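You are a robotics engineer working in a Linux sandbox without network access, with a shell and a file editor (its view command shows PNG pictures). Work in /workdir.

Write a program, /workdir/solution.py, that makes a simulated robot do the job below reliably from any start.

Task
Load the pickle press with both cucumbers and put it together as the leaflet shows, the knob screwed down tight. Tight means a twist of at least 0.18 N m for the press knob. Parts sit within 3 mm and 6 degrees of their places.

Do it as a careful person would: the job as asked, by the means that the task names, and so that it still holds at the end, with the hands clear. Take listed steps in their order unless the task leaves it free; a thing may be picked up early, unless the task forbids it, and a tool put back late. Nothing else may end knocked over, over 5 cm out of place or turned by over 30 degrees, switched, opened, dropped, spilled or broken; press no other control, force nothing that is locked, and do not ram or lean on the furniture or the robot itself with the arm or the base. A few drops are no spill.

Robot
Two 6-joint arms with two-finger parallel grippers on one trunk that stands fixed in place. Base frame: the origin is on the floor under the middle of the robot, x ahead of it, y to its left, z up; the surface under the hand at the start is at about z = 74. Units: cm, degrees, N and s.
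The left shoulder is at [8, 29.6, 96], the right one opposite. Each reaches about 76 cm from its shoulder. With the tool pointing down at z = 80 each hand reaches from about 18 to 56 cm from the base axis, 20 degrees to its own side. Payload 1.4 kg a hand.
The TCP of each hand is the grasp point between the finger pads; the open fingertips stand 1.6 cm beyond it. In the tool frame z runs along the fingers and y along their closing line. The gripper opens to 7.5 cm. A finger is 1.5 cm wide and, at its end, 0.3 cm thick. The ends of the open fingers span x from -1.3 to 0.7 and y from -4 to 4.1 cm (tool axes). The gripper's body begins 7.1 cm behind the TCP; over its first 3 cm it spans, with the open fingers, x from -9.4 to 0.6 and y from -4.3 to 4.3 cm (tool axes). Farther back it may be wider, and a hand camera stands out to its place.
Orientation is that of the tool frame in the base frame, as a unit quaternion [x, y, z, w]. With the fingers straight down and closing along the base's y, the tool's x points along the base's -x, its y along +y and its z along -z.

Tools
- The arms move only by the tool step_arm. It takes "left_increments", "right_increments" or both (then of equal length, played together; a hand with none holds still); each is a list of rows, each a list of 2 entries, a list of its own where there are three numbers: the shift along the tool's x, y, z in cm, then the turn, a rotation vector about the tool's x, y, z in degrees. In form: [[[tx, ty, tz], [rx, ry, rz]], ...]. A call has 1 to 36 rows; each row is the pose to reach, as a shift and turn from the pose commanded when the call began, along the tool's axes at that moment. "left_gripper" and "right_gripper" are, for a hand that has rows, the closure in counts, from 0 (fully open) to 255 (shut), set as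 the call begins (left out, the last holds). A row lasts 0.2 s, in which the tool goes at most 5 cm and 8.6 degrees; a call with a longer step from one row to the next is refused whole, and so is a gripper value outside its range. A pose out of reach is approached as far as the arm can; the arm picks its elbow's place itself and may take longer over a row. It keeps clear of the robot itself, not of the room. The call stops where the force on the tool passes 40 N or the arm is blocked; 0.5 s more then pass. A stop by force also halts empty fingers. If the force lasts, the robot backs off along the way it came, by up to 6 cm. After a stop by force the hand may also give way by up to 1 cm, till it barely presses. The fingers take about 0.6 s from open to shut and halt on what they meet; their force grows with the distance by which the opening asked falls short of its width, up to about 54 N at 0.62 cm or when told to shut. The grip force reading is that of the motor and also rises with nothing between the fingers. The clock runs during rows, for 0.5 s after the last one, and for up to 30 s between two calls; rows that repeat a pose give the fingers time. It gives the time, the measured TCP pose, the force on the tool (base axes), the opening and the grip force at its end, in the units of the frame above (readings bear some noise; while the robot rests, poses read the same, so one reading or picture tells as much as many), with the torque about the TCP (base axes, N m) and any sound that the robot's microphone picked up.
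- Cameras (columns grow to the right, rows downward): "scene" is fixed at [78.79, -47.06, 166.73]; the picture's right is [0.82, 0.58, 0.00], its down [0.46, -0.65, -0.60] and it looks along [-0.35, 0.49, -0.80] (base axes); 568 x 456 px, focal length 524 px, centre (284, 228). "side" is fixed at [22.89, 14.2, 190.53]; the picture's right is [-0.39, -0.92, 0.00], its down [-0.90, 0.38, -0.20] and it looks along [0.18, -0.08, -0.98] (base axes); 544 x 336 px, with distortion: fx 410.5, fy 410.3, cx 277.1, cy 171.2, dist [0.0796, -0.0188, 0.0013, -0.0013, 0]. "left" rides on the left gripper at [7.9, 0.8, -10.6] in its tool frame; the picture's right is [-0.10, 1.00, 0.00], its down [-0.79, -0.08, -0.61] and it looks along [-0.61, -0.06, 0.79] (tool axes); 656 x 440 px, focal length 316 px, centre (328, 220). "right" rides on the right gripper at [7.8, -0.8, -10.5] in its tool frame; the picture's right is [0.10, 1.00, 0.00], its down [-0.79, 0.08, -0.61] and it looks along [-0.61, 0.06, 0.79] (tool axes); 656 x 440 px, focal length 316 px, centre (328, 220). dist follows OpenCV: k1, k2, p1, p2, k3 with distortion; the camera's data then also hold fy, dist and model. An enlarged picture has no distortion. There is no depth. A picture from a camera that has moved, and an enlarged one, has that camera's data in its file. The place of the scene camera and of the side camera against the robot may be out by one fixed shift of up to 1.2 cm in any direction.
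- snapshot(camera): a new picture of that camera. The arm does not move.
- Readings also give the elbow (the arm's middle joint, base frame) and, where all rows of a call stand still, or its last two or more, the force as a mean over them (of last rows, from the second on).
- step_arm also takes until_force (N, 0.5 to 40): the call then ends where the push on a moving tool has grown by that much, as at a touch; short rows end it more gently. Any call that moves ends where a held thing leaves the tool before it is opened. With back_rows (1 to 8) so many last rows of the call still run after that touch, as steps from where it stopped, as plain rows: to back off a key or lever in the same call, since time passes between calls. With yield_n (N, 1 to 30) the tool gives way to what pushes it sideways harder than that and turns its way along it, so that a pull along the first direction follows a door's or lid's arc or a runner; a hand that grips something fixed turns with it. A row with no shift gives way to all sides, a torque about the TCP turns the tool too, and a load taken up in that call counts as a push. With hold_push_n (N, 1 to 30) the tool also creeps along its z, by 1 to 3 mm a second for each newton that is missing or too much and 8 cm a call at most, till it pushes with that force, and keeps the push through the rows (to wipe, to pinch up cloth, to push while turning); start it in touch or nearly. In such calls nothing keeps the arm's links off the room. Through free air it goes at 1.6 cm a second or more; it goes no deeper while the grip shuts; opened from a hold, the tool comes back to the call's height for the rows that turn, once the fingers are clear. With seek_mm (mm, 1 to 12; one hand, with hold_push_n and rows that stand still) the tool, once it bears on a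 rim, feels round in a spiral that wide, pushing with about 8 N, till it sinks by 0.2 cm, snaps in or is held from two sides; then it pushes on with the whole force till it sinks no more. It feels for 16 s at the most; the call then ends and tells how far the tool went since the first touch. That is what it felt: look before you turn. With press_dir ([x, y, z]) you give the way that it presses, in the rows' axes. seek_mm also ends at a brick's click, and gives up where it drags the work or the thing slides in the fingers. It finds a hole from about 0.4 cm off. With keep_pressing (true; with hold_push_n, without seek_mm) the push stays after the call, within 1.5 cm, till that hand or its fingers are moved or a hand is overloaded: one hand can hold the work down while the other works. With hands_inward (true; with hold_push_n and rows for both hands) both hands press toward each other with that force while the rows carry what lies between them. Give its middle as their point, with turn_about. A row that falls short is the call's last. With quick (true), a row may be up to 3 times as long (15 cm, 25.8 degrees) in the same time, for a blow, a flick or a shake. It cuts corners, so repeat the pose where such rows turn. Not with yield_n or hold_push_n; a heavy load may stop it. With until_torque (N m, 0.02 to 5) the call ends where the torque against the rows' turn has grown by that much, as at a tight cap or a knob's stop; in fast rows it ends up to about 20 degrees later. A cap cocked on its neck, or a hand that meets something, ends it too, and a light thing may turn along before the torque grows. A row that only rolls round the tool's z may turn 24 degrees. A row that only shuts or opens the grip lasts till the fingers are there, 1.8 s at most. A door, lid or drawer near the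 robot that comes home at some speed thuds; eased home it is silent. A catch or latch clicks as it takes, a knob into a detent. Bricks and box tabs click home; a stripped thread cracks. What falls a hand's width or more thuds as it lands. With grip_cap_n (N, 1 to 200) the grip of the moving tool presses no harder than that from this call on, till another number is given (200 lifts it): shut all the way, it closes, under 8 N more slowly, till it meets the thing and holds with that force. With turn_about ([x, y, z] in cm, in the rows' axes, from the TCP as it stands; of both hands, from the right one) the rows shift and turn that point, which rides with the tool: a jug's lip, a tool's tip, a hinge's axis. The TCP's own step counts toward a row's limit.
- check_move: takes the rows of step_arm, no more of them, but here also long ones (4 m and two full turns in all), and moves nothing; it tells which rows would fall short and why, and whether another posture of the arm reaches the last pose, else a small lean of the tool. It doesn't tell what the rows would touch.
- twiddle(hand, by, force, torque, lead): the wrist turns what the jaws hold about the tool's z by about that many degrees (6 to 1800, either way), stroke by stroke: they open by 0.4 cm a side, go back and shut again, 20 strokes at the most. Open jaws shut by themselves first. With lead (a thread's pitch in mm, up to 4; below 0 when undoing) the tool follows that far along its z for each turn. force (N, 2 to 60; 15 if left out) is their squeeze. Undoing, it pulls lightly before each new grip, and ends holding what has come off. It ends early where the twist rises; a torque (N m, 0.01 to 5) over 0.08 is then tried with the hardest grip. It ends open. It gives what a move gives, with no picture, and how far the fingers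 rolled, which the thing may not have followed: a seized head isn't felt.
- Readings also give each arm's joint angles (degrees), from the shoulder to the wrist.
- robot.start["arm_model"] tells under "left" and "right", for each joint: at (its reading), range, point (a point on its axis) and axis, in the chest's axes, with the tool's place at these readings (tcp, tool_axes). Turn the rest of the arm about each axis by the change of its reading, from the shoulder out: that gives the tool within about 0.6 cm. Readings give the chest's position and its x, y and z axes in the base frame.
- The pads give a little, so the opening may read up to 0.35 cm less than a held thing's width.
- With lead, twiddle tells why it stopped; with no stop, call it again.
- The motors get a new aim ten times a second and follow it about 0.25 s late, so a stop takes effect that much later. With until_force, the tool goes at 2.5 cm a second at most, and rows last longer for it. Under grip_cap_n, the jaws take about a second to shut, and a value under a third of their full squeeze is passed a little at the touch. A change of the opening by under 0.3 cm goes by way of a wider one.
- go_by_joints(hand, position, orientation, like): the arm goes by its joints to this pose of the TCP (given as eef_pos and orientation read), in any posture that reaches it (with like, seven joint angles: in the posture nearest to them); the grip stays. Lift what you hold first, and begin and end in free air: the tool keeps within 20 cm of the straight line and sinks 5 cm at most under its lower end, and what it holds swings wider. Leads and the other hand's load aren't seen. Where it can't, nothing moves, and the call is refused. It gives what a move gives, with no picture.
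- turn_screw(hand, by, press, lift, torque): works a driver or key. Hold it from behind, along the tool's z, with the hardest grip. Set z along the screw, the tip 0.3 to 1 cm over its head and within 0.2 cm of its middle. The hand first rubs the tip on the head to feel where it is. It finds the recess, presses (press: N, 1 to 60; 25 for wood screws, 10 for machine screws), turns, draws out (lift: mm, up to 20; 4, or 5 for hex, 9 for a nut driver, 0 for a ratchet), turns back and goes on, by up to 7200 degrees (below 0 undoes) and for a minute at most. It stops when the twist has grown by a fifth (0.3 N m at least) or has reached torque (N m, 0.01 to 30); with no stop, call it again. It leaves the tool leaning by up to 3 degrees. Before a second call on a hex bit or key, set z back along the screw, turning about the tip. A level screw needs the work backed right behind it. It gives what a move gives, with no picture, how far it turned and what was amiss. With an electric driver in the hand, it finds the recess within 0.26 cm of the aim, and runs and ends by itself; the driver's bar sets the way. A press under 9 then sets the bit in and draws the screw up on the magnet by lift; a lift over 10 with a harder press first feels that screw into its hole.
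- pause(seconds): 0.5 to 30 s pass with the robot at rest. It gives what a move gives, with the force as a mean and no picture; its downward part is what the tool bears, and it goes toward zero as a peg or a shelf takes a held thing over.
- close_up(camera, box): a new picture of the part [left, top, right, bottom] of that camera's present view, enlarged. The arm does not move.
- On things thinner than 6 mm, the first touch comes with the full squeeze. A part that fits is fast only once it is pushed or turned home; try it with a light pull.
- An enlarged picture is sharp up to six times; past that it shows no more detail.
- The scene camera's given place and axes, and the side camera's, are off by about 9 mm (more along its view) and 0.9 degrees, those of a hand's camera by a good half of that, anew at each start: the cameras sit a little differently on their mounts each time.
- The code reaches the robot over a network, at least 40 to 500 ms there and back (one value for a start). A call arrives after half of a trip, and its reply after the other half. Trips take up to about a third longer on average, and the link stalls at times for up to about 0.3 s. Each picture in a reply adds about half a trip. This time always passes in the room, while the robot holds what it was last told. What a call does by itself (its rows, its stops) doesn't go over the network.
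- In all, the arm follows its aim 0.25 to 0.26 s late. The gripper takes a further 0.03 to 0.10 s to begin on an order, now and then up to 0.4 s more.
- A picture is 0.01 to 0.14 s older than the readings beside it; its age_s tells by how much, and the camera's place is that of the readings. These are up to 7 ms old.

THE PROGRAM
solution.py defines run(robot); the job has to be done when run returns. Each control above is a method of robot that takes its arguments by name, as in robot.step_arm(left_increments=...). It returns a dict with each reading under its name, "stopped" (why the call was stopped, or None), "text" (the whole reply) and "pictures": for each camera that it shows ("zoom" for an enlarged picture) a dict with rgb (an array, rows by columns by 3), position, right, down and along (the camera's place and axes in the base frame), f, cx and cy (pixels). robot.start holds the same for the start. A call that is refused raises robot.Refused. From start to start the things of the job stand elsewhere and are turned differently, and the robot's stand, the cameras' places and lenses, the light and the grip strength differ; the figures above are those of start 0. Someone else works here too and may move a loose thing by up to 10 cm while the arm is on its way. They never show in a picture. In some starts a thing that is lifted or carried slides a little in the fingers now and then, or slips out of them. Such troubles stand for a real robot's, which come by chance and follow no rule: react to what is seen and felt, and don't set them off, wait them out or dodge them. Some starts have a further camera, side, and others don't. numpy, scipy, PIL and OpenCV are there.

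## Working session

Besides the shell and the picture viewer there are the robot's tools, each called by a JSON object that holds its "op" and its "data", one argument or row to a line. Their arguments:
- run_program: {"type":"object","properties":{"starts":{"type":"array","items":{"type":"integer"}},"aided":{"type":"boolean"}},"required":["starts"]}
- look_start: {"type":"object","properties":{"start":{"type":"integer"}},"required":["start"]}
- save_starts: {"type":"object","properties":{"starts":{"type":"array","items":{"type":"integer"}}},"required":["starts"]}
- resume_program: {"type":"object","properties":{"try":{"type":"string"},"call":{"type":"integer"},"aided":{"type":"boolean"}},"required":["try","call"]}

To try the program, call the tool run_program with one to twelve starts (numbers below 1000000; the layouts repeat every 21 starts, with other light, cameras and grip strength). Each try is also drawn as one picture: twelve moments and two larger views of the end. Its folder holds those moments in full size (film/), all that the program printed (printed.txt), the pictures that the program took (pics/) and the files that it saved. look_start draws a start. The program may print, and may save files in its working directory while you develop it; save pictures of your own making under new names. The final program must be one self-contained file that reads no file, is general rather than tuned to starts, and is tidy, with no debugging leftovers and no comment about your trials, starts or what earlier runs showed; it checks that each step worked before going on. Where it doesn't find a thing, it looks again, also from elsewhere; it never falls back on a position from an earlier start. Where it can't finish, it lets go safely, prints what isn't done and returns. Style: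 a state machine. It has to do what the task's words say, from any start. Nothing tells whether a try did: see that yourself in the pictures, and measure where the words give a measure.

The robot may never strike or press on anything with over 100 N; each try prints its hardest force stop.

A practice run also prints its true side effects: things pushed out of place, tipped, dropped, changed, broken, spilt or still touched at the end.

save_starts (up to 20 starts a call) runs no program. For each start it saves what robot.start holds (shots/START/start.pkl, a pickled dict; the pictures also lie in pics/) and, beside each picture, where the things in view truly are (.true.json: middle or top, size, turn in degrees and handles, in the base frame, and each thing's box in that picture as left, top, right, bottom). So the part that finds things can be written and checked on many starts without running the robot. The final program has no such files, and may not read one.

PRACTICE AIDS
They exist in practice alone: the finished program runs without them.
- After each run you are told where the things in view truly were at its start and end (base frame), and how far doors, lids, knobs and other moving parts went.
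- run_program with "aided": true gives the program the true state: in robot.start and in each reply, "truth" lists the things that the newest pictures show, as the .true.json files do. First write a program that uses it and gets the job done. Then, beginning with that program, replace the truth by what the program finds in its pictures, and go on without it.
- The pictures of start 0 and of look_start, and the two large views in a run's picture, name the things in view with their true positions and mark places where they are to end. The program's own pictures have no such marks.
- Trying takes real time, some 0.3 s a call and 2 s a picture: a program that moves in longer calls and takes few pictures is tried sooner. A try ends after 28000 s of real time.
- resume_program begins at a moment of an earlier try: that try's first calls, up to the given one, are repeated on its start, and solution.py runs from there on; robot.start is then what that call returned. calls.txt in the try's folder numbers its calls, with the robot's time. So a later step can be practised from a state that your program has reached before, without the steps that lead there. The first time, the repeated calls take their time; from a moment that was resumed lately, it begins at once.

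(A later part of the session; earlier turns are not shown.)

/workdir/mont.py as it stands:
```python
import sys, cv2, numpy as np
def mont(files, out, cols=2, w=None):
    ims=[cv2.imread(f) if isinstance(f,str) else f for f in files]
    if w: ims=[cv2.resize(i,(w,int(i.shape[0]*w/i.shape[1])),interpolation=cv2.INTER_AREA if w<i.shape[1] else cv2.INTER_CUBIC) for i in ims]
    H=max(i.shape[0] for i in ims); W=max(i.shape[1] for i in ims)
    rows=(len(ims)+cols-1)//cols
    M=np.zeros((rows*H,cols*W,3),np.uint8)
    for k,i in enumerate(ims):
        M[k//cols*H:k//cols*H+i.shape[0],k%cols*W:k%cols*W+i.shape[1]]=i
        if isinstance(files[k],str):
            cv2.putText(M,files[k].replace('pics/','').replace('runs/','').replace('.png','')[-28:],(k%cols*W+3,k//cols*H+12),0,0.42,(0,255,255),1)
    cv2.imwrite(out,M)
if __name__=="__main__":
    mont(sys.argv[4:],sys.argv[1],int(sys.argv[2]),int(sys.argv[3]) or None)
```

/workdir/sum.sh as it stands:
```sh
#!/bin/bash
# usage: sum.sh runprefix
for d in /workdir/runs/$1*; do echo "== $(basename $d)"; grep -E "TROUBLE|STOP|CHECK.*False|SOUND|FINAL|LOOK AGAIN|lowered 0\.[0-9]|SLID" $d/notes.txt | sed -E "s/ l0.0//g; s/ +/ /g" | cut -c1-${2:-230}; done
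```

```bash
cd /workdir; ./sum.sh 033 260 | sed -E "s/FINAL .*\] (\['\[[^']*', )/FINAL \1/; s/ \[\(\[.*//" | cut -c1-170; ./py dev/cuk.py runs/033* | sed -E "s/ +/ /g; s/post.*est/est/" | cut -c1-150
```

```text
== 033_start26
94 204s CHECK first cucumber False [-0.23 -0.05 -0. 0. 0. -0.07] ['[25.39 26.03 1.7 ] y-23.0 t11', '[-0.25 3.13 1.7 ] y0.0 t11']
246 508s lowered 0.3 [0.01 0.02 6.61] y0.3 l0.1 ['[-0.19 0.06 6. ] y1.0 t2']
247 508s SLID [-0.06 0.01 0.01 -0.23 -2.01 -0.37]
273 561s SLID [-0.46 0.02 0.46 -0.34 -1.49 -0.73]
463 998s FINAL ['[ 0.04 -3.4 1.7 ] y1.0 t11', '[0.21 3.13 1.7 ] y-0.0 t11']
== 033_start27
254 466s TROUBLE the knob is not where it was
259 474s LOOK AGAIN knob
443 857s FINAL ['[-0.02 -3.21 1.7 ] y0.0 t11', '[0.02 3.21 1.7 ] y0.0 t11']
== 033_start29
122 249s CHECK second cucumber False [ 0.36 -0.06 -0.02 0. 0. -1.08] ['[-0.41 3.3 1.7 ] y179.0 t11', '[ 0.02 -2.98 1.7 ] y-180.0 t11']
486 1010s FINAL ['[0.04 3.32 1.7 ] y-180.0 t11', '[ 0.07 -2.98 1.7 ] y-179.0 t11']
== 033_start34
84 170s CHECK first cucumber False [ 0.18 -0.11 -0. 0. 0. 0.15] ['[ 1.52 33.74 1.7 ] y8.0 t11', '[0.26 3.17 1.7 ] y-0.0 t11']
313 580s lowered 0.3 [0.06 0.01 9.84] y-161.7 l0.4 ['[ 0.27 0.24 10. ] y-162.0 t1']
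324 603s lowered 0.3 [0.51 0.14 9.87] y-161.6 l0.9 ['[ 0.67 0.3 10. ] y-162.0 t1']
333 621s lowered 0.3 [0.05 0.37 9.85] y-161.5 l0.6 ['[ 0.21 0.64 10. ] y-162.0 t1']
342 640s lowered 0.3 [-0.14 -0.17 9.45] y-161.2 l0.8 ['[0. 0. 9.6] y-160.0 t0']
501 982s FINAL ['[ 0.06 -3.24 1.7 ] y-0.0 t11', '[-0.05 3.14 1.7 ] y-0.0 t11']
== 033_start35
47 120s SLID [-0.1 0.03 0.57 0.59 -2.03 2.37]
94 215s SLID [ 0.03 -0.01 0.35 0.03 -3.65 0.12]
145 311s CHECK second cucumber False [ 0.34 0.11 -0.01 0. 0. -0.45] ['[ 0.28 -3.09 1.7 ] y-1.0 t11', '[-0.01 3.32 1.7 ] y-1.0 t11']
186 399s SLID [ 0. 0. 0.05 1. -0.05 2.81]
258 535s SLID [-0.08 -0.02 0.04 1.23 -0. 2.59]
272 567s lowered 0.3 [-0.03 0.08 6.7 ] y179.8 l0.2 ['[ 0.11 -0.09 6.6 ] y179.0 t0']
489 1043s FINAL ['[ 0.18 -3.23 1.7 ] y-0.0 t11', '[0.1 3.39 1.7 ] y-0.0 t11']
== 033_start36
105 218s CHECK first cucumber False [-0.23 0.06 -0.01 0. 0. -0.35] ['[-40.22 20.22 1.7 ] y104.0 t11', '[ 0.18 -3.32 1.7 ] y-0.0 t11']
162 324s CHECK second cucumber False [-0.35 0.22 0.01 0. 0. 0.43] ['[0.28 2.99 1.7 ] y1.0 t14', '[ 0.05 -3.14 1.7 ] y-0.0 t11']
484 974s FINAL ['[0.1 3.1 1.7] y-2.0 t11', '[ 0.21 -3.13 1.7 ] y-0.0 t11']
== 033_start37
145 306s CHECK second cucumber False [ 0.4 0.06 -0. 0. 0. -0.01] ['[ 0.43 -3.15 1.7 ] y-0.0 t11', '[0.08 3.21 1.7 ] y-0.0 t11']
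274 565s lowered 0.3 [-0.17 0.2 6.55] y-180.0 l0.5 ['[ 0.19 -0.12 6.4 ] y-180.0 t1']
331 678s lowered 0.3 [-0.22 -0.17 9.54] y125.6 l0.3 ['[0. 0. 9.6] y65.0 t0']
479 1023s FINAL ['[ 0.19 -3.2 1.7 ] y-0.0 t11', '[0.11 3.24 1.7 ] y-0.0 t11']
== 033_start39
151 331s SLID [ 0.08 -0.02 -0.01 0.25 -0.27 3.01]
153 337s SLID [ 0.1 0. 0.68 -0.15 -0.51 1.29]
219 464s STOP stopped in row 9 (right hand): the held thing left the tool; the commanded pose is now the measured one []
221 466s TROUBLE it slipped out of the right hand
224 471s LOOK AGAIN lid
275 564s TROUBLE the knob is not in the fingers as it should be
278 575s SLID [-0.35 0.07 0.55 -0.29 -1.85 -0.39]
289 600s TROUBLE the knob is not where it was
292 605s LOOK AGAIN knob
303 628s TROUBLE the knob is not where it was
308 637s LOOK AGAIN knob
332 693s LOOK AGAIN knob
347 723s SLID [ -1.05 0.06 1.07 -1.58 -12.83 -1.65]
355 743s LOOK AGAIN knob
382 792s lowered 0.3 [ 0.09 -0.04 9.52] y-22.2 l0.2 ['[0. 0. 9.6] y-142.0 t0']
535 1153s FINAL ['[ 0.07 -3.22 1.7 ] y-0.0 t11', '[-0.11 3.31 1.7 ] y-1.0 t11']
26 80 fir l rad 24 tilt 9 pad 3.1 roll 0 est [0.05 3.26 1.76] ([-0.25, 3.13], 12) ([-0.25, 3.13], 11) ([-0.25, 3.13], 11)
26 105 fir l R rad 24 tilt 9 pad 2.5 roll 0 est [0.15 3.12 1.84] ([0.26, 3.07], 11) ([0.26, 3.07], 11) ([0.26, 3.07], 11)
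26 137 sec l rad 32 tilt 26 pad 5.6 roll 3 est [ 0.18 -3.25 2.14] ([0.06, -3.38], 8) ([0.03, -3.48], 11) ([0.03, -3.48], 11)
27 74 fir l rad 13 tilt 8 pad 2.5 roll 0 est [0.02 3.16 2.05] ([0.02, 3.21], 12) ([0.02, 3.21], 11) ([0.02, 3.21], 11)
27 105 sec l rad 20 tilt 26 pad 5.2 roll 0 est [ 0.11 -3.23 2.27] ([0.08, -3.21], 11) ([0.08, -3.21], 11) ([0.08, -3.21], 11)
29 72 fir l rad 1 tilt 8 pad 2.5 roll 0 est [0.15 3.18 2.2 ] ([-0.02, 2.98], 11) ([-0.02, 2.98], 11) ([-0.02, 2.98], 11)
29 107 sec l rad 9 tilt 12 pad 3.2 roll 3 est [ 0.17 -3.17 2.46] ([0.29, -3.23], 18) ([0.41, -3.3], 11) ([0.41, -3.3], 11)
29 133 sec l R rad 9 tilt 18 pad 4.2 roll 0 est [ 0. -3.2 1.84] ([-0.0, -3.3], 11) ([-0.0, -3.3], 11) ([-0.0, -3.3], 11)
34 70 fir l rad 6 tilt 9 pad 2.6 roll 0 est [0.12 3.15 2.26] ([0.16, 3.15], 11) ([0.26, 3.17], 11) ([0.26, 3.17], 11)
34 95 fir l R rad 6 tilt 8 pad 2.5 roll 0 est [0.03 3.12 2.01] ([0.06, 3.14], 11) ([0.06, 3.14], 11) ([0.06, 3.14], 11)
34 127 sec l rad 14 tilt 11 pad 3.6 roll 7 est [ 0.02 -3.08 1.94] ([0.12, -3.01], 4) ([0.15, -3.21], 11) ([0.15, -3.21], 11)
35 97 fir l rad 46 tilt 21 pad 5.7 roll 3 est [0.08 3.3 2.07] ([-0.01, 3.32], 12) ([-0.01, 3.32], 11) ([-0.01, 3.32], 11)
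35 131 sec l rad 40 tilt 26 pad 5.7 roll 3 est [ 0.05 -3.01 2.12] ([0.28, -3.09], 9) ([0.28, -3.09], 11) ([0.28, -3.09], 11)
35 156 sec l R rad 43 tilt 14 pad 3.1 roll 0 est [ 0.07 -3.12 1.95] ([0.09, -3.21], 11) ([0.09, -3.21], 11) ([0.09, -3.21], 11)
36 92 fir l rad 44 tilt 26 pad -5.8 roll 0 est [-0.01 3.18 1.92] ([-0.18, 3.32], 11) ([-0.18, 3.32], 11) ([-0.18, 3.32], 11)
36 116 fir l R rad 47 tilt 14 pad -3.2 roll 0 est [-0.11 3.1 1.88] ([-0.06, 3.24], 12) ([-0.05, 3.14], 11) ([-0.05, 3.14], 11)
36 148 sec l rad 50 tilt 26 pad -5.6 roll 3 est [-0.05 -3.12 2.32] ([-0.28, -2.99], 15) ([-0.28, -2.99], 14) ([-0.28, -2.99], 14)
36 173 sec l R rad 53 tilt 12 pad -2.9 roll 0 est [-0.08 -3.15 1.88] ([0.03, -3.04], 12) ([0.05, -3.14], 11) ([0.05, -3.14], 11)
37 99 fir l rad 38 tilt 8 pad 2.3 roll 0 est [0.06 3.18 2.09] ([0.08, 3.21], 11) ([0.08, 3.21], 11) ([0.08, 3.21], 11)
37 130 sec l rad 31 tilt 10 pad 3.1 roll 7 est [ 0.1 -2.98 2. ] ([0.34, -2.94], 5) ([0.43, -3.15], 11) ([0.43, -3.15], 11)
37 156 sec l R rad 31 tilt 14 pad 3.2 roll 0 est [ 0.01 -3.07 1.79] ([0.12, -3.22], 12) ([0.12, -3.22], 11) ([0.12, -3.22], 11)
39 91 fir l rad 46 tilt 9 pad 2.5 roll 0 est [-0.12 3.24 2.02] ([-0.17, 3.32], 15) ([-0.07, 3.31], 14) ([-0.07, 3.31], 14)
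39 123 sec l rad 49 tilt 26 pad 5.8 roll 0 est [ 0.06 -3.21 2.08] ([0.08, -3.21], 11) ([0.08, -3.21], 11) ([0.08, -3.21], 11)
```

```bash
cd /workdir && grep -h "  down" runs/033*/notes.txt | sed -E 's/.*down \[[^]]* ([0-9.]+) *\].* ([0-9.]+)$/\1:\2/' | tr '\n' ' '; echo; f(){ awk -v a=$2 -v b=$3 '$1>=a && $1<=b' runs/033_start$1/notes.txt | grep -E "TROUBLE|plan |LOOK AGAIN|before release|gripped|SLID|fit (held )?(sleeve|knob)" | sed -E "s/ +/ /g; s/ tub \[.*//; s/ v([01]\.[0-9]+) \[.*/ v\1/" | cut -c1-130; }; f 39 262 360; echo; f 27 248 275; ./py mont.py tmp/m.png 3 520 $(ls runs/033_start39/v0{275,278,289,303,347}* runs/033_start27/v025[0-4]*  runs/033_start26/v0273*)
```

```text
1.76:1.71 1.84:1.76 2.14:2.04 2.05:2.06 2.27:2.09 2.2:2.05 2.46:2.21 1.84:1.73 2.26:2.05 2.01:1.93 1.94:1.93 2.07:1.91 2.12:2.01 1.95:1.9 1.92:1.97 1.88:1.82 2.32:2.25 1.88:1.85 2.09:2.16 2.:1.93 1.79:1.82 2.02:2.11 2.08:1.96 
263 539s plan right tilt 45 [1.6 0. 2.4] [25.6 17.6 74. ] y-13.7 l0.0
266 548s fit knob [ 67.19 -30.56 74.02] y-22.1 l0.5 m0.83 v1.00
268 551s fit knob [ 67.3 -30.4 73.97] y-21.6 l0.4 m0.78 v1.00
272 560s gripped 4.88 35.9
275 564s fit held knob [ 67.89 -30.82 87.2 ] y-10.5 l10.6 m0.37 v0.85
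275 564s TROUBLE the knob is not in the fingers as it should be
278 575s fit held knob [25.44 17.89 76.55] y101.6 l0.8 m0.78 v0.68
278 575s SLID [-0.35 0.07 0.55 -0.29 -1.85 -0.39]
279 578s before release [25.89 17.78 76.07] y100.8 l0.8 [([25.6, 17.4, 78.0], 100.0, 2, 76.2)]
284 587s plan left tilt 0 [0. 0. 3.] False
288 600s fit knob [27.89 14.99 75.8 ] y94.9 l0.1 m0.27 v0.78
289 600s TROUBLE the knob is not where it was
292 605s LOOK AGAIN knob [([27.8, 14.9, 76.5], 40.0, 90, 73.1)]
295 608s fit knob [28.33 12.98 76.81] y-175.1 l81.4 m0.33 v1.00
297 608s fit knob [26.73 16.43 76.79] y40.0 l89.4 m0.83 v1.00
297 608s plan right tilt 49 [-1.9 0. 2.3] [38.8 18.4 74. ] y40.0 l89.4
302 628s fit knob [26.91 16.25 76.66] y40.5 l89.9 m0.57 v1.00
303 628s TROUBLE the knob is not where it was
308 637s LOOK AGAIN knob [([27.8, 14.9, 76.5], 40.0, 90, 73.1)]
311 642s fit knob [27.02 16.4 76.45] y39.3 l88.7 m0.88 v1.00
311 642s plan left tilt 109 [ 2.3 0. -0. ] [34.8 51.6 74. ] y39.3 l88.7
315 656s fit knob [26.96 16.21 76.37] y41.8 l89.4 m0.80 v1.00
317 659s fit knob [27.05 16.22 76.43] y41.1 l90.2 m0.80 v1.00
321 668s gripped 4.85 35.3
324 672s fit held knob [27.1 16.02 90.52] y40.1 l91.0 m0.76 v0.84
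326 680s fit held knob [32.68 52.23 76.71] y58.8 l61.0 m0.65 v0.83
327 684s before release [33.08 52.48 75.32] y56.3 l60.3 [([33.9, 51.4, 76.1], 96.0, 59, 72.4)]
332 693s LOOK AGAIN knob [([33.3, 51.2, 76.0], 117.0, 52, 72.7)]
335 698s fit knob [32.42 52.25 75.24] y54.5 l52.0 m0.86 v1.00
335 698s plan left tilt 19 [0.8 0. 3.1] [27.6 58.8 74. ] y54.5 l52.0
338 707s fit knob [32.42 52.34 75.27] y54.5 l52.0 m0.97 v1.00
340 710s fit knob [32.38 52.43 75.18] y54.8 l52.1 m0.99 v1.00
344 718s gripped 4.85 34.6
347 723s fit held knob [32.56 52.25 87.21] y58.6 l39.5 m0.89 v0.76
347 723s SLID [ -1.05 0.06 1.07 -1.58 -12.83 -1.65]
349 732s fit held knob [27.29 58.49 76.01] y164.7 l6.0 m1.00 v0.76
350 735s before release [27.33 58.5 74.23] y165.0 l6.2 [([27.5, 58.5, 75.8], -135.0, 6, 73.9)]
355 743s LOOK AGAIN knob [([27.2, 58.3, 75.6], -132.0, 0, 74.0)]
358 745s fit knob [27.32 58.4 74.19] y-12.1 l0.6 m1.00 v1.00
358 745s plan left tilt 0 [0. 0. 3.] False

251 464s fit knob [32.83 2.86 74.04] y51.1 l0.1 m1.00 v1.00
253 466s fit knob [32.83 2.86 74.04] y51.1 l0.0 m0.00 v1.00
254 466s TROUBLE the knob is not where it was
259 474s LOOK AGAIN knob [([34.6, -6.0, 75.6], -69.0, 0, 74.0)]
262 477s fit knob [35.03 2.19 75.19] y-18.3 l53.6 m0.19 v1.00
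264 477s fit knob [33.85 -5.7 74.25] y-8.9 l0.5 m0.99 v1.00
264 477s plan left tilt 0 [0. 0. 3.] False
267 487s fit knob [33.87 -5.99 74.24] y-9.0 l0.1 m1.00 v1.00
269 489s fit knob [33.76 -6.02 74.05] y-9.0 l0.1 m1.00 v1.00
273 497s gripped 4.87 32.3ls: cannot access 'runs/033_start39/v0289*': No such file or directory
ls: cannot access 'runs/033_start39/v0303*': No such file or directory
```

View /workdir/tmp/m.png

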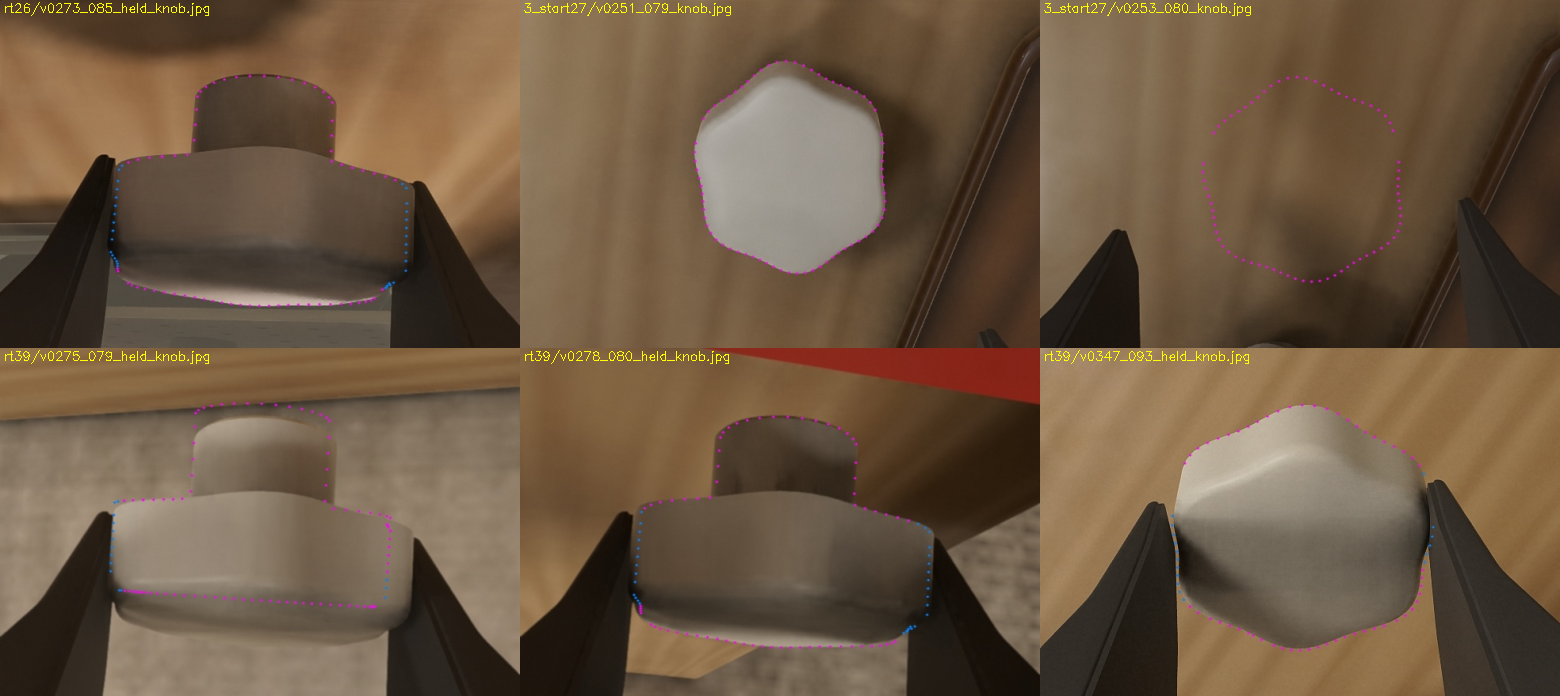

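```bash
cd /workdir && wc -l src/*.py dev/*.py && cat build.sh resume.sh sum.sh && cat src/a_base.py src/b_view.py src/c_models.py
```

```text
    98 src/a_base.py
    76 src/b_view.py
   190 src/c_models.py
   140 src/d_fit.py
   366 src/e_arm.py
    56 src/f_calib.py
   176 src/g_parts.py
   219 src/h_eyes.py
   193 src/i_plan.py
    73 src/j_moves.py
   630 src/k_job.py
    50 dev/an0.py
    24 dev/col.py
    24 dev/cuk.py
    74 dev/debug.py
    19 dev/e1.py
    45 dev/e2.py
    24 dev/e3.py
    10 dev/ed.py
    25 dev/fit1.py
    39 dev/fit2.py
    38 dev/fit3.py
    49 dev/fit4.py
     5 dev/g1.py
    76 dev/kin0.py
    17 dev/lay.py
    40 dev/lib.py
    27 dev/mkset.py
    25 dev/pl.py
    22 dev/rel.py
     5 dev/setd.py
    16 dev/srch.py
    18 dev/srch2.py
    28 dev/t1.py
    14 dev/t2.py
    20 dev/t3.py
    21 dev/t4.py
    22 dev/t5.py
    22 dev/t6.py
     9 dev/t7.py
     9 dev/tray.py
    16 dev/tubeval.py
    18 dev/tubshow.py
  3068 total
#!/bin/bash
# usage: build.sh [test file]
cd /workdir; cat src/[a-y]_*.py dev/debug.py "$@" > solution.py; python3 -m py_compile solution.py && wc -l solution.py
#!/bin/bash
# usage: resume.sh state.pkl [test file defining test(job, name)]
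cd /workdir; ./build.sh $2 >/dev/null
python3 - "$1" "$2" >> solution.py <<'F'
import sys,zlib,base64
print("BLOB=%r"%base64.b64encode(zlib.compress(open(sys.argv[1],'rb').read())))
print("def run(robot):\n    job,name=load_state(robot,BLOB)\n    "+("test(job,name)" if sys.argv[2] else "job.run(getattr(job,name))"))
F
python3 -m py_compile solution.py; ls -la solution.py
#!/bin/bash
# usage: sum.sh runprefix
for d in /workdir/runs/$1*; do echo "== $(basename $d)"; grep -E "TROUBLE|STOP|CHECK.*False|SOUND|FINAL|LOOK AGAIN|lowered 0\.[0-9]|SLID" $d/notes.txt | sed -E "s/ l0.0//g; s/ +/ /g" | cut -c1-${2:-230}; done
"""Load a pickle press with two cucumbers and assemble it: plate, sleeve, lid, knob.

Lengths are in cm, angles in degrees, forces in N.  Poses are 4x4 matrices; a part's own
frame has its origin at the middle of its foot, with z up (a cucumber's lies at its middle).
"""
from contextlib import suppress
from functools import lru_cache
from itertools import islice, product

import cv2
import numpy as np
from scipy.spatial import ConvexHull
from scipy.spatial.transform import Rotation

TABLE_Z = 74.0
TRAY_FLOOR = 0.4
UP = np.array([0.0, 0.0, 1.0])


# ---------------------------------------------------------------- geometry

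def rot(vector):
    """Rotation matrix of a rotation vector in degrees."""
    return cv2.Rodrigues(np.radians(np.asarray(vector, float)))[0]


def rotvec(matrix):
    return np.degrees(Rotation.from_matrix(matrix).as_rotvec())


def rot_z(angle):
    return rot([0, 0, angle])


def pose(position=(0, 0, 0), rotation=None):
    result = np.eye(4)
    result[:3, 3] = position
    if rotation is not None:
        result[:3, :3] = rotation
    return result


def inv(frame):
    return pose(-frame[:3, :3].T @ frame[:3, 3], frame[:3, :3].T)


def apply(frame, points):
    return np.asarray(points, float) @ frame[:3, :3].T + frame[:3, 3]


def nudged(frame, step):
    """The frame shifted by step[:3] and turned about its origin by step[3:], in base axes."""
    return pose(frame[:3, 3] + step[:3], rot(step[3:]) @ frame[:3, :3])


def shifted(frame, shift):
    return pose(frame[:3, 3] + shift, frame[:3, :3])


def difference(frame, origin):
    """The step that nudges origin onto frame."""
    return np.r_[frame[:3, 3] - origin[:3, 3], rotvec(frame[:3, :3] @ origin[:3, :3].T)]


def norm(vector):
    return float(np.linalg.norm(vector))


def unit(vectors):
    vectors = np.asarray(vectors, float)
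    return vectors / (np.linalg.norm(vectors, axis=-1, keepdims=True) + 1e-9)


def wrap(angle, period=360.0):
    return (angle + period / 2) % period - period / 2


def bearing(vector):
    return float(np.degrees(np.arctan2(vector[1], vector[0])))


def yaw_of(frame):
    return bearing(frame[:3, 0])


def lean_of(frame):
    """Angle between the frame's z and the vertical."""
    return float(np.degrees(np.arccos(np.clip(frame[2, 2], -1, 1))))


def toppled(frame):
    return lean_of(frame) > 35


def levelled(frame):
    """The frame set exactly upright, unless it has toppled."""
    return frame if toppled(frame) else pose(frame[:3, 3], rot_z(yaw_of(frame)))


# ---------------------------------------------------------------- pictures

LIGHT, DARK, GREY, RED, YELLOW, GREEN, PALE, RIDGE, EITHER = range(9)
WOOD = np.array([1.0, 0.75, 0.5], np.float32)


class View:
    """A picture with its camera's pose, split into one channel for each kind of surface."""

    def __init__(self, picture, frame, gain=None):
        self.frame = frame
        self.f = picture["f"]
        self.centre = np.array([picture["cx"], picture["cy"]]) - 0.5
        self.rgb = np.ascontiguousarray(picture["rgb"])
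        if picture.get("dist") is not None:
            matrix = np.array([[self.f, 0, self.centre[0]], [0, self.f, self.centre[1]], [0, 0, 1]])
            self.rgb = cv2.undistort(self.rgb, matrix, np.array(picture["dist"], float))
        self.size = np.array(self.rgb.shape[1::-1])
        self.hidden = np.zeros(self.rgb.shape[:2], np.uint8)
        self.gain = self.balance_on_table() if gain is None else gain
        r, g, b = self.planes = cv2.split(cv2.GaussianBlur(self.rgb * self.gain, (0, 0), 0.8))
        light = 0.2 * r + 0.4 * g + 0.6 * b
        grey = 3.0 * np.clip((g - r) / (r + 0.1), -0.45, 0.1)
        self.channels = [light, -light, grey, 0.8 * (r - 1.5 * g), 0.9 * g + 0.1 * r - 1.5 * b,
                         2.0 * (g - 0.55 * r - 0.6 * b), 1.5 * b - 0.5 * r, light, light]

    def balance_on_table(self):
        """Colour gains that bring the table top to a fixed shade."""
        x, y = np.meshgrid(np.arange(24, 66, 0.7), np.arange(-45, 65, 0.7))
        pixels = self.project(np.c_[x.ravel(), y.ravel(), np.full(x.size, TABLE_Z)])
        u, v = pixels[self.shows(pixels)].astype(int).T
        colours = self.rgb[v, u].astype(np.float32) + 1
        r, g, b = colours.T
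        wood = colours[(r > 70) & (g > 0.58 * r) & (g < 0.9 * r) & (b > 0.4 * g) & (b < 0.8 * g)]
        return WOOD / np.median(wood, axis=0) if len(wood) > 50 else np.full(3, 1 / 150, np.float32)

    @property
    def eye(self):
        return self.frame[:3, 3]

    def project(self, points):
        local = (np.asarray(points, float) - self.eye) @ self.frame[:3, :3]
        return local[..., :2] / np.maximum(local[..., 2:], 0.05) * self.f + self.centre

    def on_level(self, pixels, z):
        """Where the rays through these pixels meet the height z."""
        flat = (np.asarray(pixels, float) - self.centre) / self.f
        rays = np.concatenate([flat, np.ones_like(flat[..., :1])], axis=-1) @ self.frame[:3, :3].T
        return self.eye + rays * (z - self.eye[2]) / np.minimum(rays[..., 2:], -1e-3)

    def scale(self, point):
        """Pixels to the cm at this point."""
        return self.f / max((point - self.eye) @ self.frame[:3, 2], 1.0)

    def shows(self, pixels, margin=2):
        inside = np.all((pixels >= margin) & (pixels <= self.size - 1 - margin), axis=-1)
        at = np.clip(pixels, 0, self.size - 1).astype(int)
        return inside & (self.hidden[at[..., 1], at[..., 0]] == 0)

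    def hide(self, corners, margin=0.0):
        """Mark the part of the picture that a convex body covers."""
        corners = corners[(corners - self.eye) @ self.frame[:3, 2] > 1.0]
        if len(corners) >= 3:
            hull = cv2.convexHull(self.project(corners).round().astype(np.int32))
            width = int(np.clip(2 * margin * self.scale(corners.mean(axis=0)), 1, 200))
            cv2.fillConvexPoly(self.hidden, hull, 1)
            cv2.polylines(self.hidden, [hull], True, 1, width)


def sample(image, pixels):
    """Interpolated values of an image at an array of pixels of any shape."""
    flat = pixels.reshape(len(pixels), -1, 2).astype(np.float32)
    values = cv2.remap(image, flat, None, cv2.INTER_LINEAR, borderMode=cv2.BORDER_REPLICATE)
    return values.reshape(pixels.shape[:-1])


# ---------------------------------------------------------------- outlines of the parts
# An outline is an array of edge samples for a given eye, one to a row: point, tangent, the
# way in which the channel falls, channel, and whether the eye can see the sample.

D = dict(tub_l=9.49, tub_w=6.735, tub_h=5.9, tub_r=1.3, tub_t=0.24, post_r=0.585, post_h=10.0, tip_r=0.48, rib1=1.4, rib2=5.0, rib_z=0.77,
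         foot_in=0.14, foot_z=0.19,
         plate_l=8.7, plate_w=5.95, plate_t=0.4, dot_r=0.16, hub_r=1.3, hub_h=2.8, bore=0.645, bore_z=2.8,
         lid_l=9.7, lid_w=6.95, lip_in=0.62, lip_end=1.5, lid_z0=0.63, lid_z1=0.81, collar_r=2.0, collar_h=2.2, lid_bore=1.275, lid_bore_z=2.15,
         sleeve_r=1.184, sleeve_h=2.8, sl_bevel=0.08, sl_bore=0.672, sl_bore_z=2.7,
         knob_r=2.441, knob_lobe=0.125, knob_z0=1.73, knob_z1=3.2, knob_b1=0.16, stem_r=1.2, cuke_r=1.28, cuke_l=6.05, cuke_tip=1.9,
         f0x=0.651,f0y=-0.023,f0z=1.336, f1x=0.790,f1y=0.224,f1z=1.247, f2x=0.768,f2y=0.725,f2z=-1.440, f3x=0.810,f3y=2.294,f3z=-5.280, f4x=0.506,f4y=2.494,f4z=-6.448,
         f5x=-0.713,f5y=-0.046,f5z=0.968,f6x=-5.315,f6y=0.183,f6z=-4.544)


def edge(points, tangents, outward, channel, seen=True):
    rows = np.empty((len(points), 11))
    rows[:, 0:3], rows[:, 3:6], rows[:, 6:9] = points, tangents, outward
    rows[:, 9], rows[:, 10] = channel, seen
    return rows


def line(start, end, outward, channel, count, seen=True):
    start, end = np.array(start, float), np.array(end, float)
    along = (np.arange(count)[:, None] + 0.5) / count
    return edge(start + along * (end - start), unit(end - start), outward, channel, seen)


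@lru_cache(maxsize=None)
def circle(radius, count, lobe=0.0):
    """Points and outward normals of a level circle, or of a six-lobed one."""
    angle = (np.arange(count) + 0.5) * 2 * np.pi / count
    radial = np.c_[np.cos(angle), np.sin(angle), np.zeros(count)]
    radii = (radius + lobe * np.cos(6 * angle))[:, None]
    slope = (6 * lobe * np.sin(6 * angle))[:, None]
    return radial * radii, unit(radial * radii + np.cross(UP, radial) * slope)


@lru_cache(maxsize=None)
def rectangle(half_length, half_width, corner=0.3):
    """Points and outward normals of a level rectangle's sides, without the corners."""
    points, normals = [], []
    for sign in (-1, 1):
        for x in np.linspace(corner - half_length, half_length - corner, 22):
            points.append([x, sign * half_width, 0])
            normals.append([0, sign, 0])
        for y in np.linspace(corner - half_width, half_width - corner, 16):
            points.append([sign * half_length, y, 0])
            normals.append([sign, 0, 0])
    return np.array(points), np.array(normals, float)


def facing(shape, eye):
    points, normals = shape
    return np.sum((eye - points) * normals, axis=1) > 0


def ring(shape, z, channel, seen=True, sign=1):
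    points, normals = shape
    return edge(points + z * UP, np.cross(UP, normals), sign * normals, channel, seen)


def flanks(shape, bottom, top, channel, eye, count, seen=True):
    """The two upright edges of a prism's silhouette."""
    points, normals = shape
    aside = unit((points - eye)[:, :2]) @ [-eye[1], eye[0]]
    return np.vstack([line(points[k] + bottom * UP, points[k] + top * UP, normals[k], channel, count,
                           seen and norm(eye[:2]) > 1.15 * norm(points[k])) for k in (aside.argmin(), aside.argmax())])


def covered(points, eye, z, half_size):
    """Which of the points a level cover at the height z keeps from the eye."""
    crossing = points + (eye - points) * ((z - points[:, 2]) / (eye[2] - points[:, 2] + 1e-9))[:, None]
    return (points[:, 2] < z) & (eye[2] > z) & np.all(np.abs(crossing[:, :2]) < half_size, axis=1)


def clear_of(rows, eye, radius, bottom, top):
    """Leave out the samples that lie before or behind an upright cylinder."""
    rays = rows[:, :3] - eye
    flat = np.sum(rays[:, :2] ** 2, axis=1) + 1e-9
    nearest = -(rays[:, :2] @ eye[:2]) / flat
    inside = np.sqrt(np.maximum(nearest ** 2 - (eye[:2] @ eye[:2] - radius ** 2) / flat, 0))
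    middle, extent = eye[2] + rays[:, 2] * nearest, np.abs(rays[:, 2]) * inside
    rows[:, 10] *= (inside == 0) | (middle - extent > top) | (middle + extent < bottom)
    return rows


def colourless(outline):
    """The same outline for edges of any kind, as in deep shadow or against the floor."""
    return lambda eye: np.where(np.arange(11) == 9, EITHER, outline(eye))


def post_outline(eye, bottom, channel=EITHER):
    tip = circle(D["tip_r"], 16)
    return np.vstack([flanks(circle(D["post_r"], 40), bottom, 9.7, channel, eye, 12),
                      ring(tip, D["post_h"], PALE, tip[1] @ unit(eye * [1, 1, 0]) < -0.6)])


def wall_outline(eye):
    outer = rectangle(D["tub_l"], D["tub_w"], 1.5)
    inner = rectangle(D["tub_l"] - D["tub_t"], D["tub_w"] - D["tub_t"], 1.5)
    foot = rectangle(D["tub_l"] - D["foot_in"], D["tub_w"] - D["foot_in"], 1.5)
    near = facing(outer, eye)
    steep = np.sum((eye - outer[0]) * outer[1], axis=1) < 0.1 * eye[2]
    return np.vstack([ring(outer, D["tub_h"], GREY, ~near), ring(inner, D["tub_h"], EITHER, ~steep, -1),
                      ring(foot, D["foot_z"], GREY, ~steep)[::2]])


def tub_outline(eye):
    ribs = [line([-6, y, D["rib_z"]], [6, y, D["rib_z"]], [0, 1, 0], RIDGE, 12)
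            for y in (-D["rib2"], -D["rib1"], D["rib1"], D["rib2"])]
    return np.vstack([wall_outline(eye), post_outline(eye, 2.0)] + ribs)


def plate_outline(eye):
    dots = np.array([(1.8 * i, 1.8 * j + 0.9, 0) for i in range(-4, 5) for j in range(-3, 3)
                     if abs(i) > 1 or j not in (-1, 0)])
    points, normals = circle(D["dot_r"], 4)
    holes = (dots[:, None] + points).reshape(-1, 3), np.tile(normals, (len(dots), 1))
    holes = clear_of(ring(holes, D["plate_t"], DARK, norm(eye) < 60), eye, D["hub_r"] + 0.2, 0.5, D["hub_h"])
    return np.vstack([ring(rectangle(D["plate_l"], D["plate_w"]), D["plate_t"], LIGHT),
                      ring(circle(D["bore"], 16), D["bore_z"], DARK), holes])


def lid_outline(eye):
    """Seen from low down, the lip under the lid's near edges stands out below them."""
    points, normals = shape = rectangle(D["lid_l"], D["lid_w"])
    near = facing(shape, eye)
    low = facing((points + D["lid_z0"] * UP, normals * D["lid_z0"] - UP * D["lip_in"]), eye)
    lip = rectangle(D["lid_l"] - D["lip_in"], D["lid_w"] - D["lip_in"], D["lip_end"])
    return np.vstack([ring(shape, D["lid_z1"], RED, ~near), ring(shape, D["lid_z0"], RED, near & ~low),
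                      ring(lip, 0, RED, low), ring(circle(D["lid_bore"], 32), D["lid_bore_z"], RED, norm(eye) > 35, -1)])


def prism_end(shape, z, bevel, way, channel, eye):
    """The silhouette at an upright prism's bevelled top (way 1) or foot (way -1)."""
    points, normals = shape
    end_shows = way * (eye[2] - z) > 0
    on_end = facing((points + z * UP, normals + way * UP), eye) != end_shows
    points = points - bevel * np.where(on_end[:, None], normals, way * UP)
    return ring((points, normals), z, channel, facing(shape, eye) != end_shows)


def sleeve_outline(eye):
    """Close under the hand, the sleeve's top mirrors it and shows no colour."""
    shape, bore, steepness = circle(D["sleeve_r"], 40), circle(D["sl_bore"], 24), unit(eye)[2]
    mirrors = norm(eye) < 21 and steepness > 0.5
    top = [prism_end(shape, D["sleeve_h"], D["sl_bevel"], 1, YELLOW, eye),
           ring(bore, 1.4 + 1.3 * np.sign(steepness), YELLOW, abs(steepness) > 0.5, -1)]
    return np.vstack([prism_end(shape, 0, D["sl_bevel"], -1, YELLOW, eye),
                      flanks(shape, 0.1, 1.3 if mirrors else 2.7, YELLOW, eye, 10)] + ([] if mirrors else top))


def knob_outline(eye):
    stem, head = circle(D["stem_r"], 32), circle(D["knob_r"], 72, D["knob_lobe"])
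    stem = np.vstack([prism_end(stem, 0, 0, -1, GREY, eye), flanks(stem, 0.1, 1.8, GREY, eye, 6)])
    head = np.vstack([prism_end(head, D["knob_z0"], 0, -1, PALE, eye),
                      prism_end(head, D["knob_z1"], D["knob_b1"], 1, PALE, eye),
                      flanks(head, 1.85, 2.95, PALE, eye, 8, abs(unit(eye)[2]) < 0.7)])
    return np.vstack([clear_of(head, eye, D["stem_r"], 0, D["knob_z0"]),
                      clear_of(stem, eye, 2.65, D["knob_z0"], D["knob_z1"]),
                      ring(circle(0.66, 24), 0.05, DARK, unit(eye)[2] < -0.4)])


def cucumber_outline(eye):
    side = unit(np.cross([1, 0, 0], eye))
    toward = np.cross(side, [1, 0, 0])
    offset = min(D["cuke_r"] / norm(eye[1:]), 0.9)
    tip = np.array([D["cuke_tip"], D["cuke_r"], D["cuke_r"]])
    angle = np.radians(np.linspace(-60, 60, 7))[:, None]
    rows = []
    for sign in (-1, 1):
        out = sign * side * np.sqrt(1 - offset ** 2) + toward * offset
        end = np.array([sign * D["cuke_l"], 0, 0])
        rows.append(line(D["cuke_r"] * out - end, D["cuke_r"] * out + end, out, GREEN, 20))
        sight = unit((eye - end) / tip)
        cap = sign * np.cos(angle) * np.cross(sight, side) + np.sin(angle) * side
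        rows.append(edge(end + tip * cap, tip * np.cross(sight, cap), cap, GREEN))
    return np.vstack(rows)


def finger_outline(opening):
    rows = []
    for sign in (-1, 1):
        v = [np.array([D[f"f{i}x"], sign * (D[f"f{i}y"] + opening / 2), D[f"f{i}z"]]) for i in range(7)]
        out = np.array([0, sign, 0])
        rows += [line(v[0], v[1], [1, 0, 1], DARK, 4), line(v[1], v[2], out, DARK, 14), line(v[2], v[3], out, DARK, 14),
                 line(v[3], v[4], out, DARK, 4), line(v[0], v[5], -out, DARK, 8), line(v[5], v[6], -out, DARK, 14)]
    return np.vstack(rows)
```

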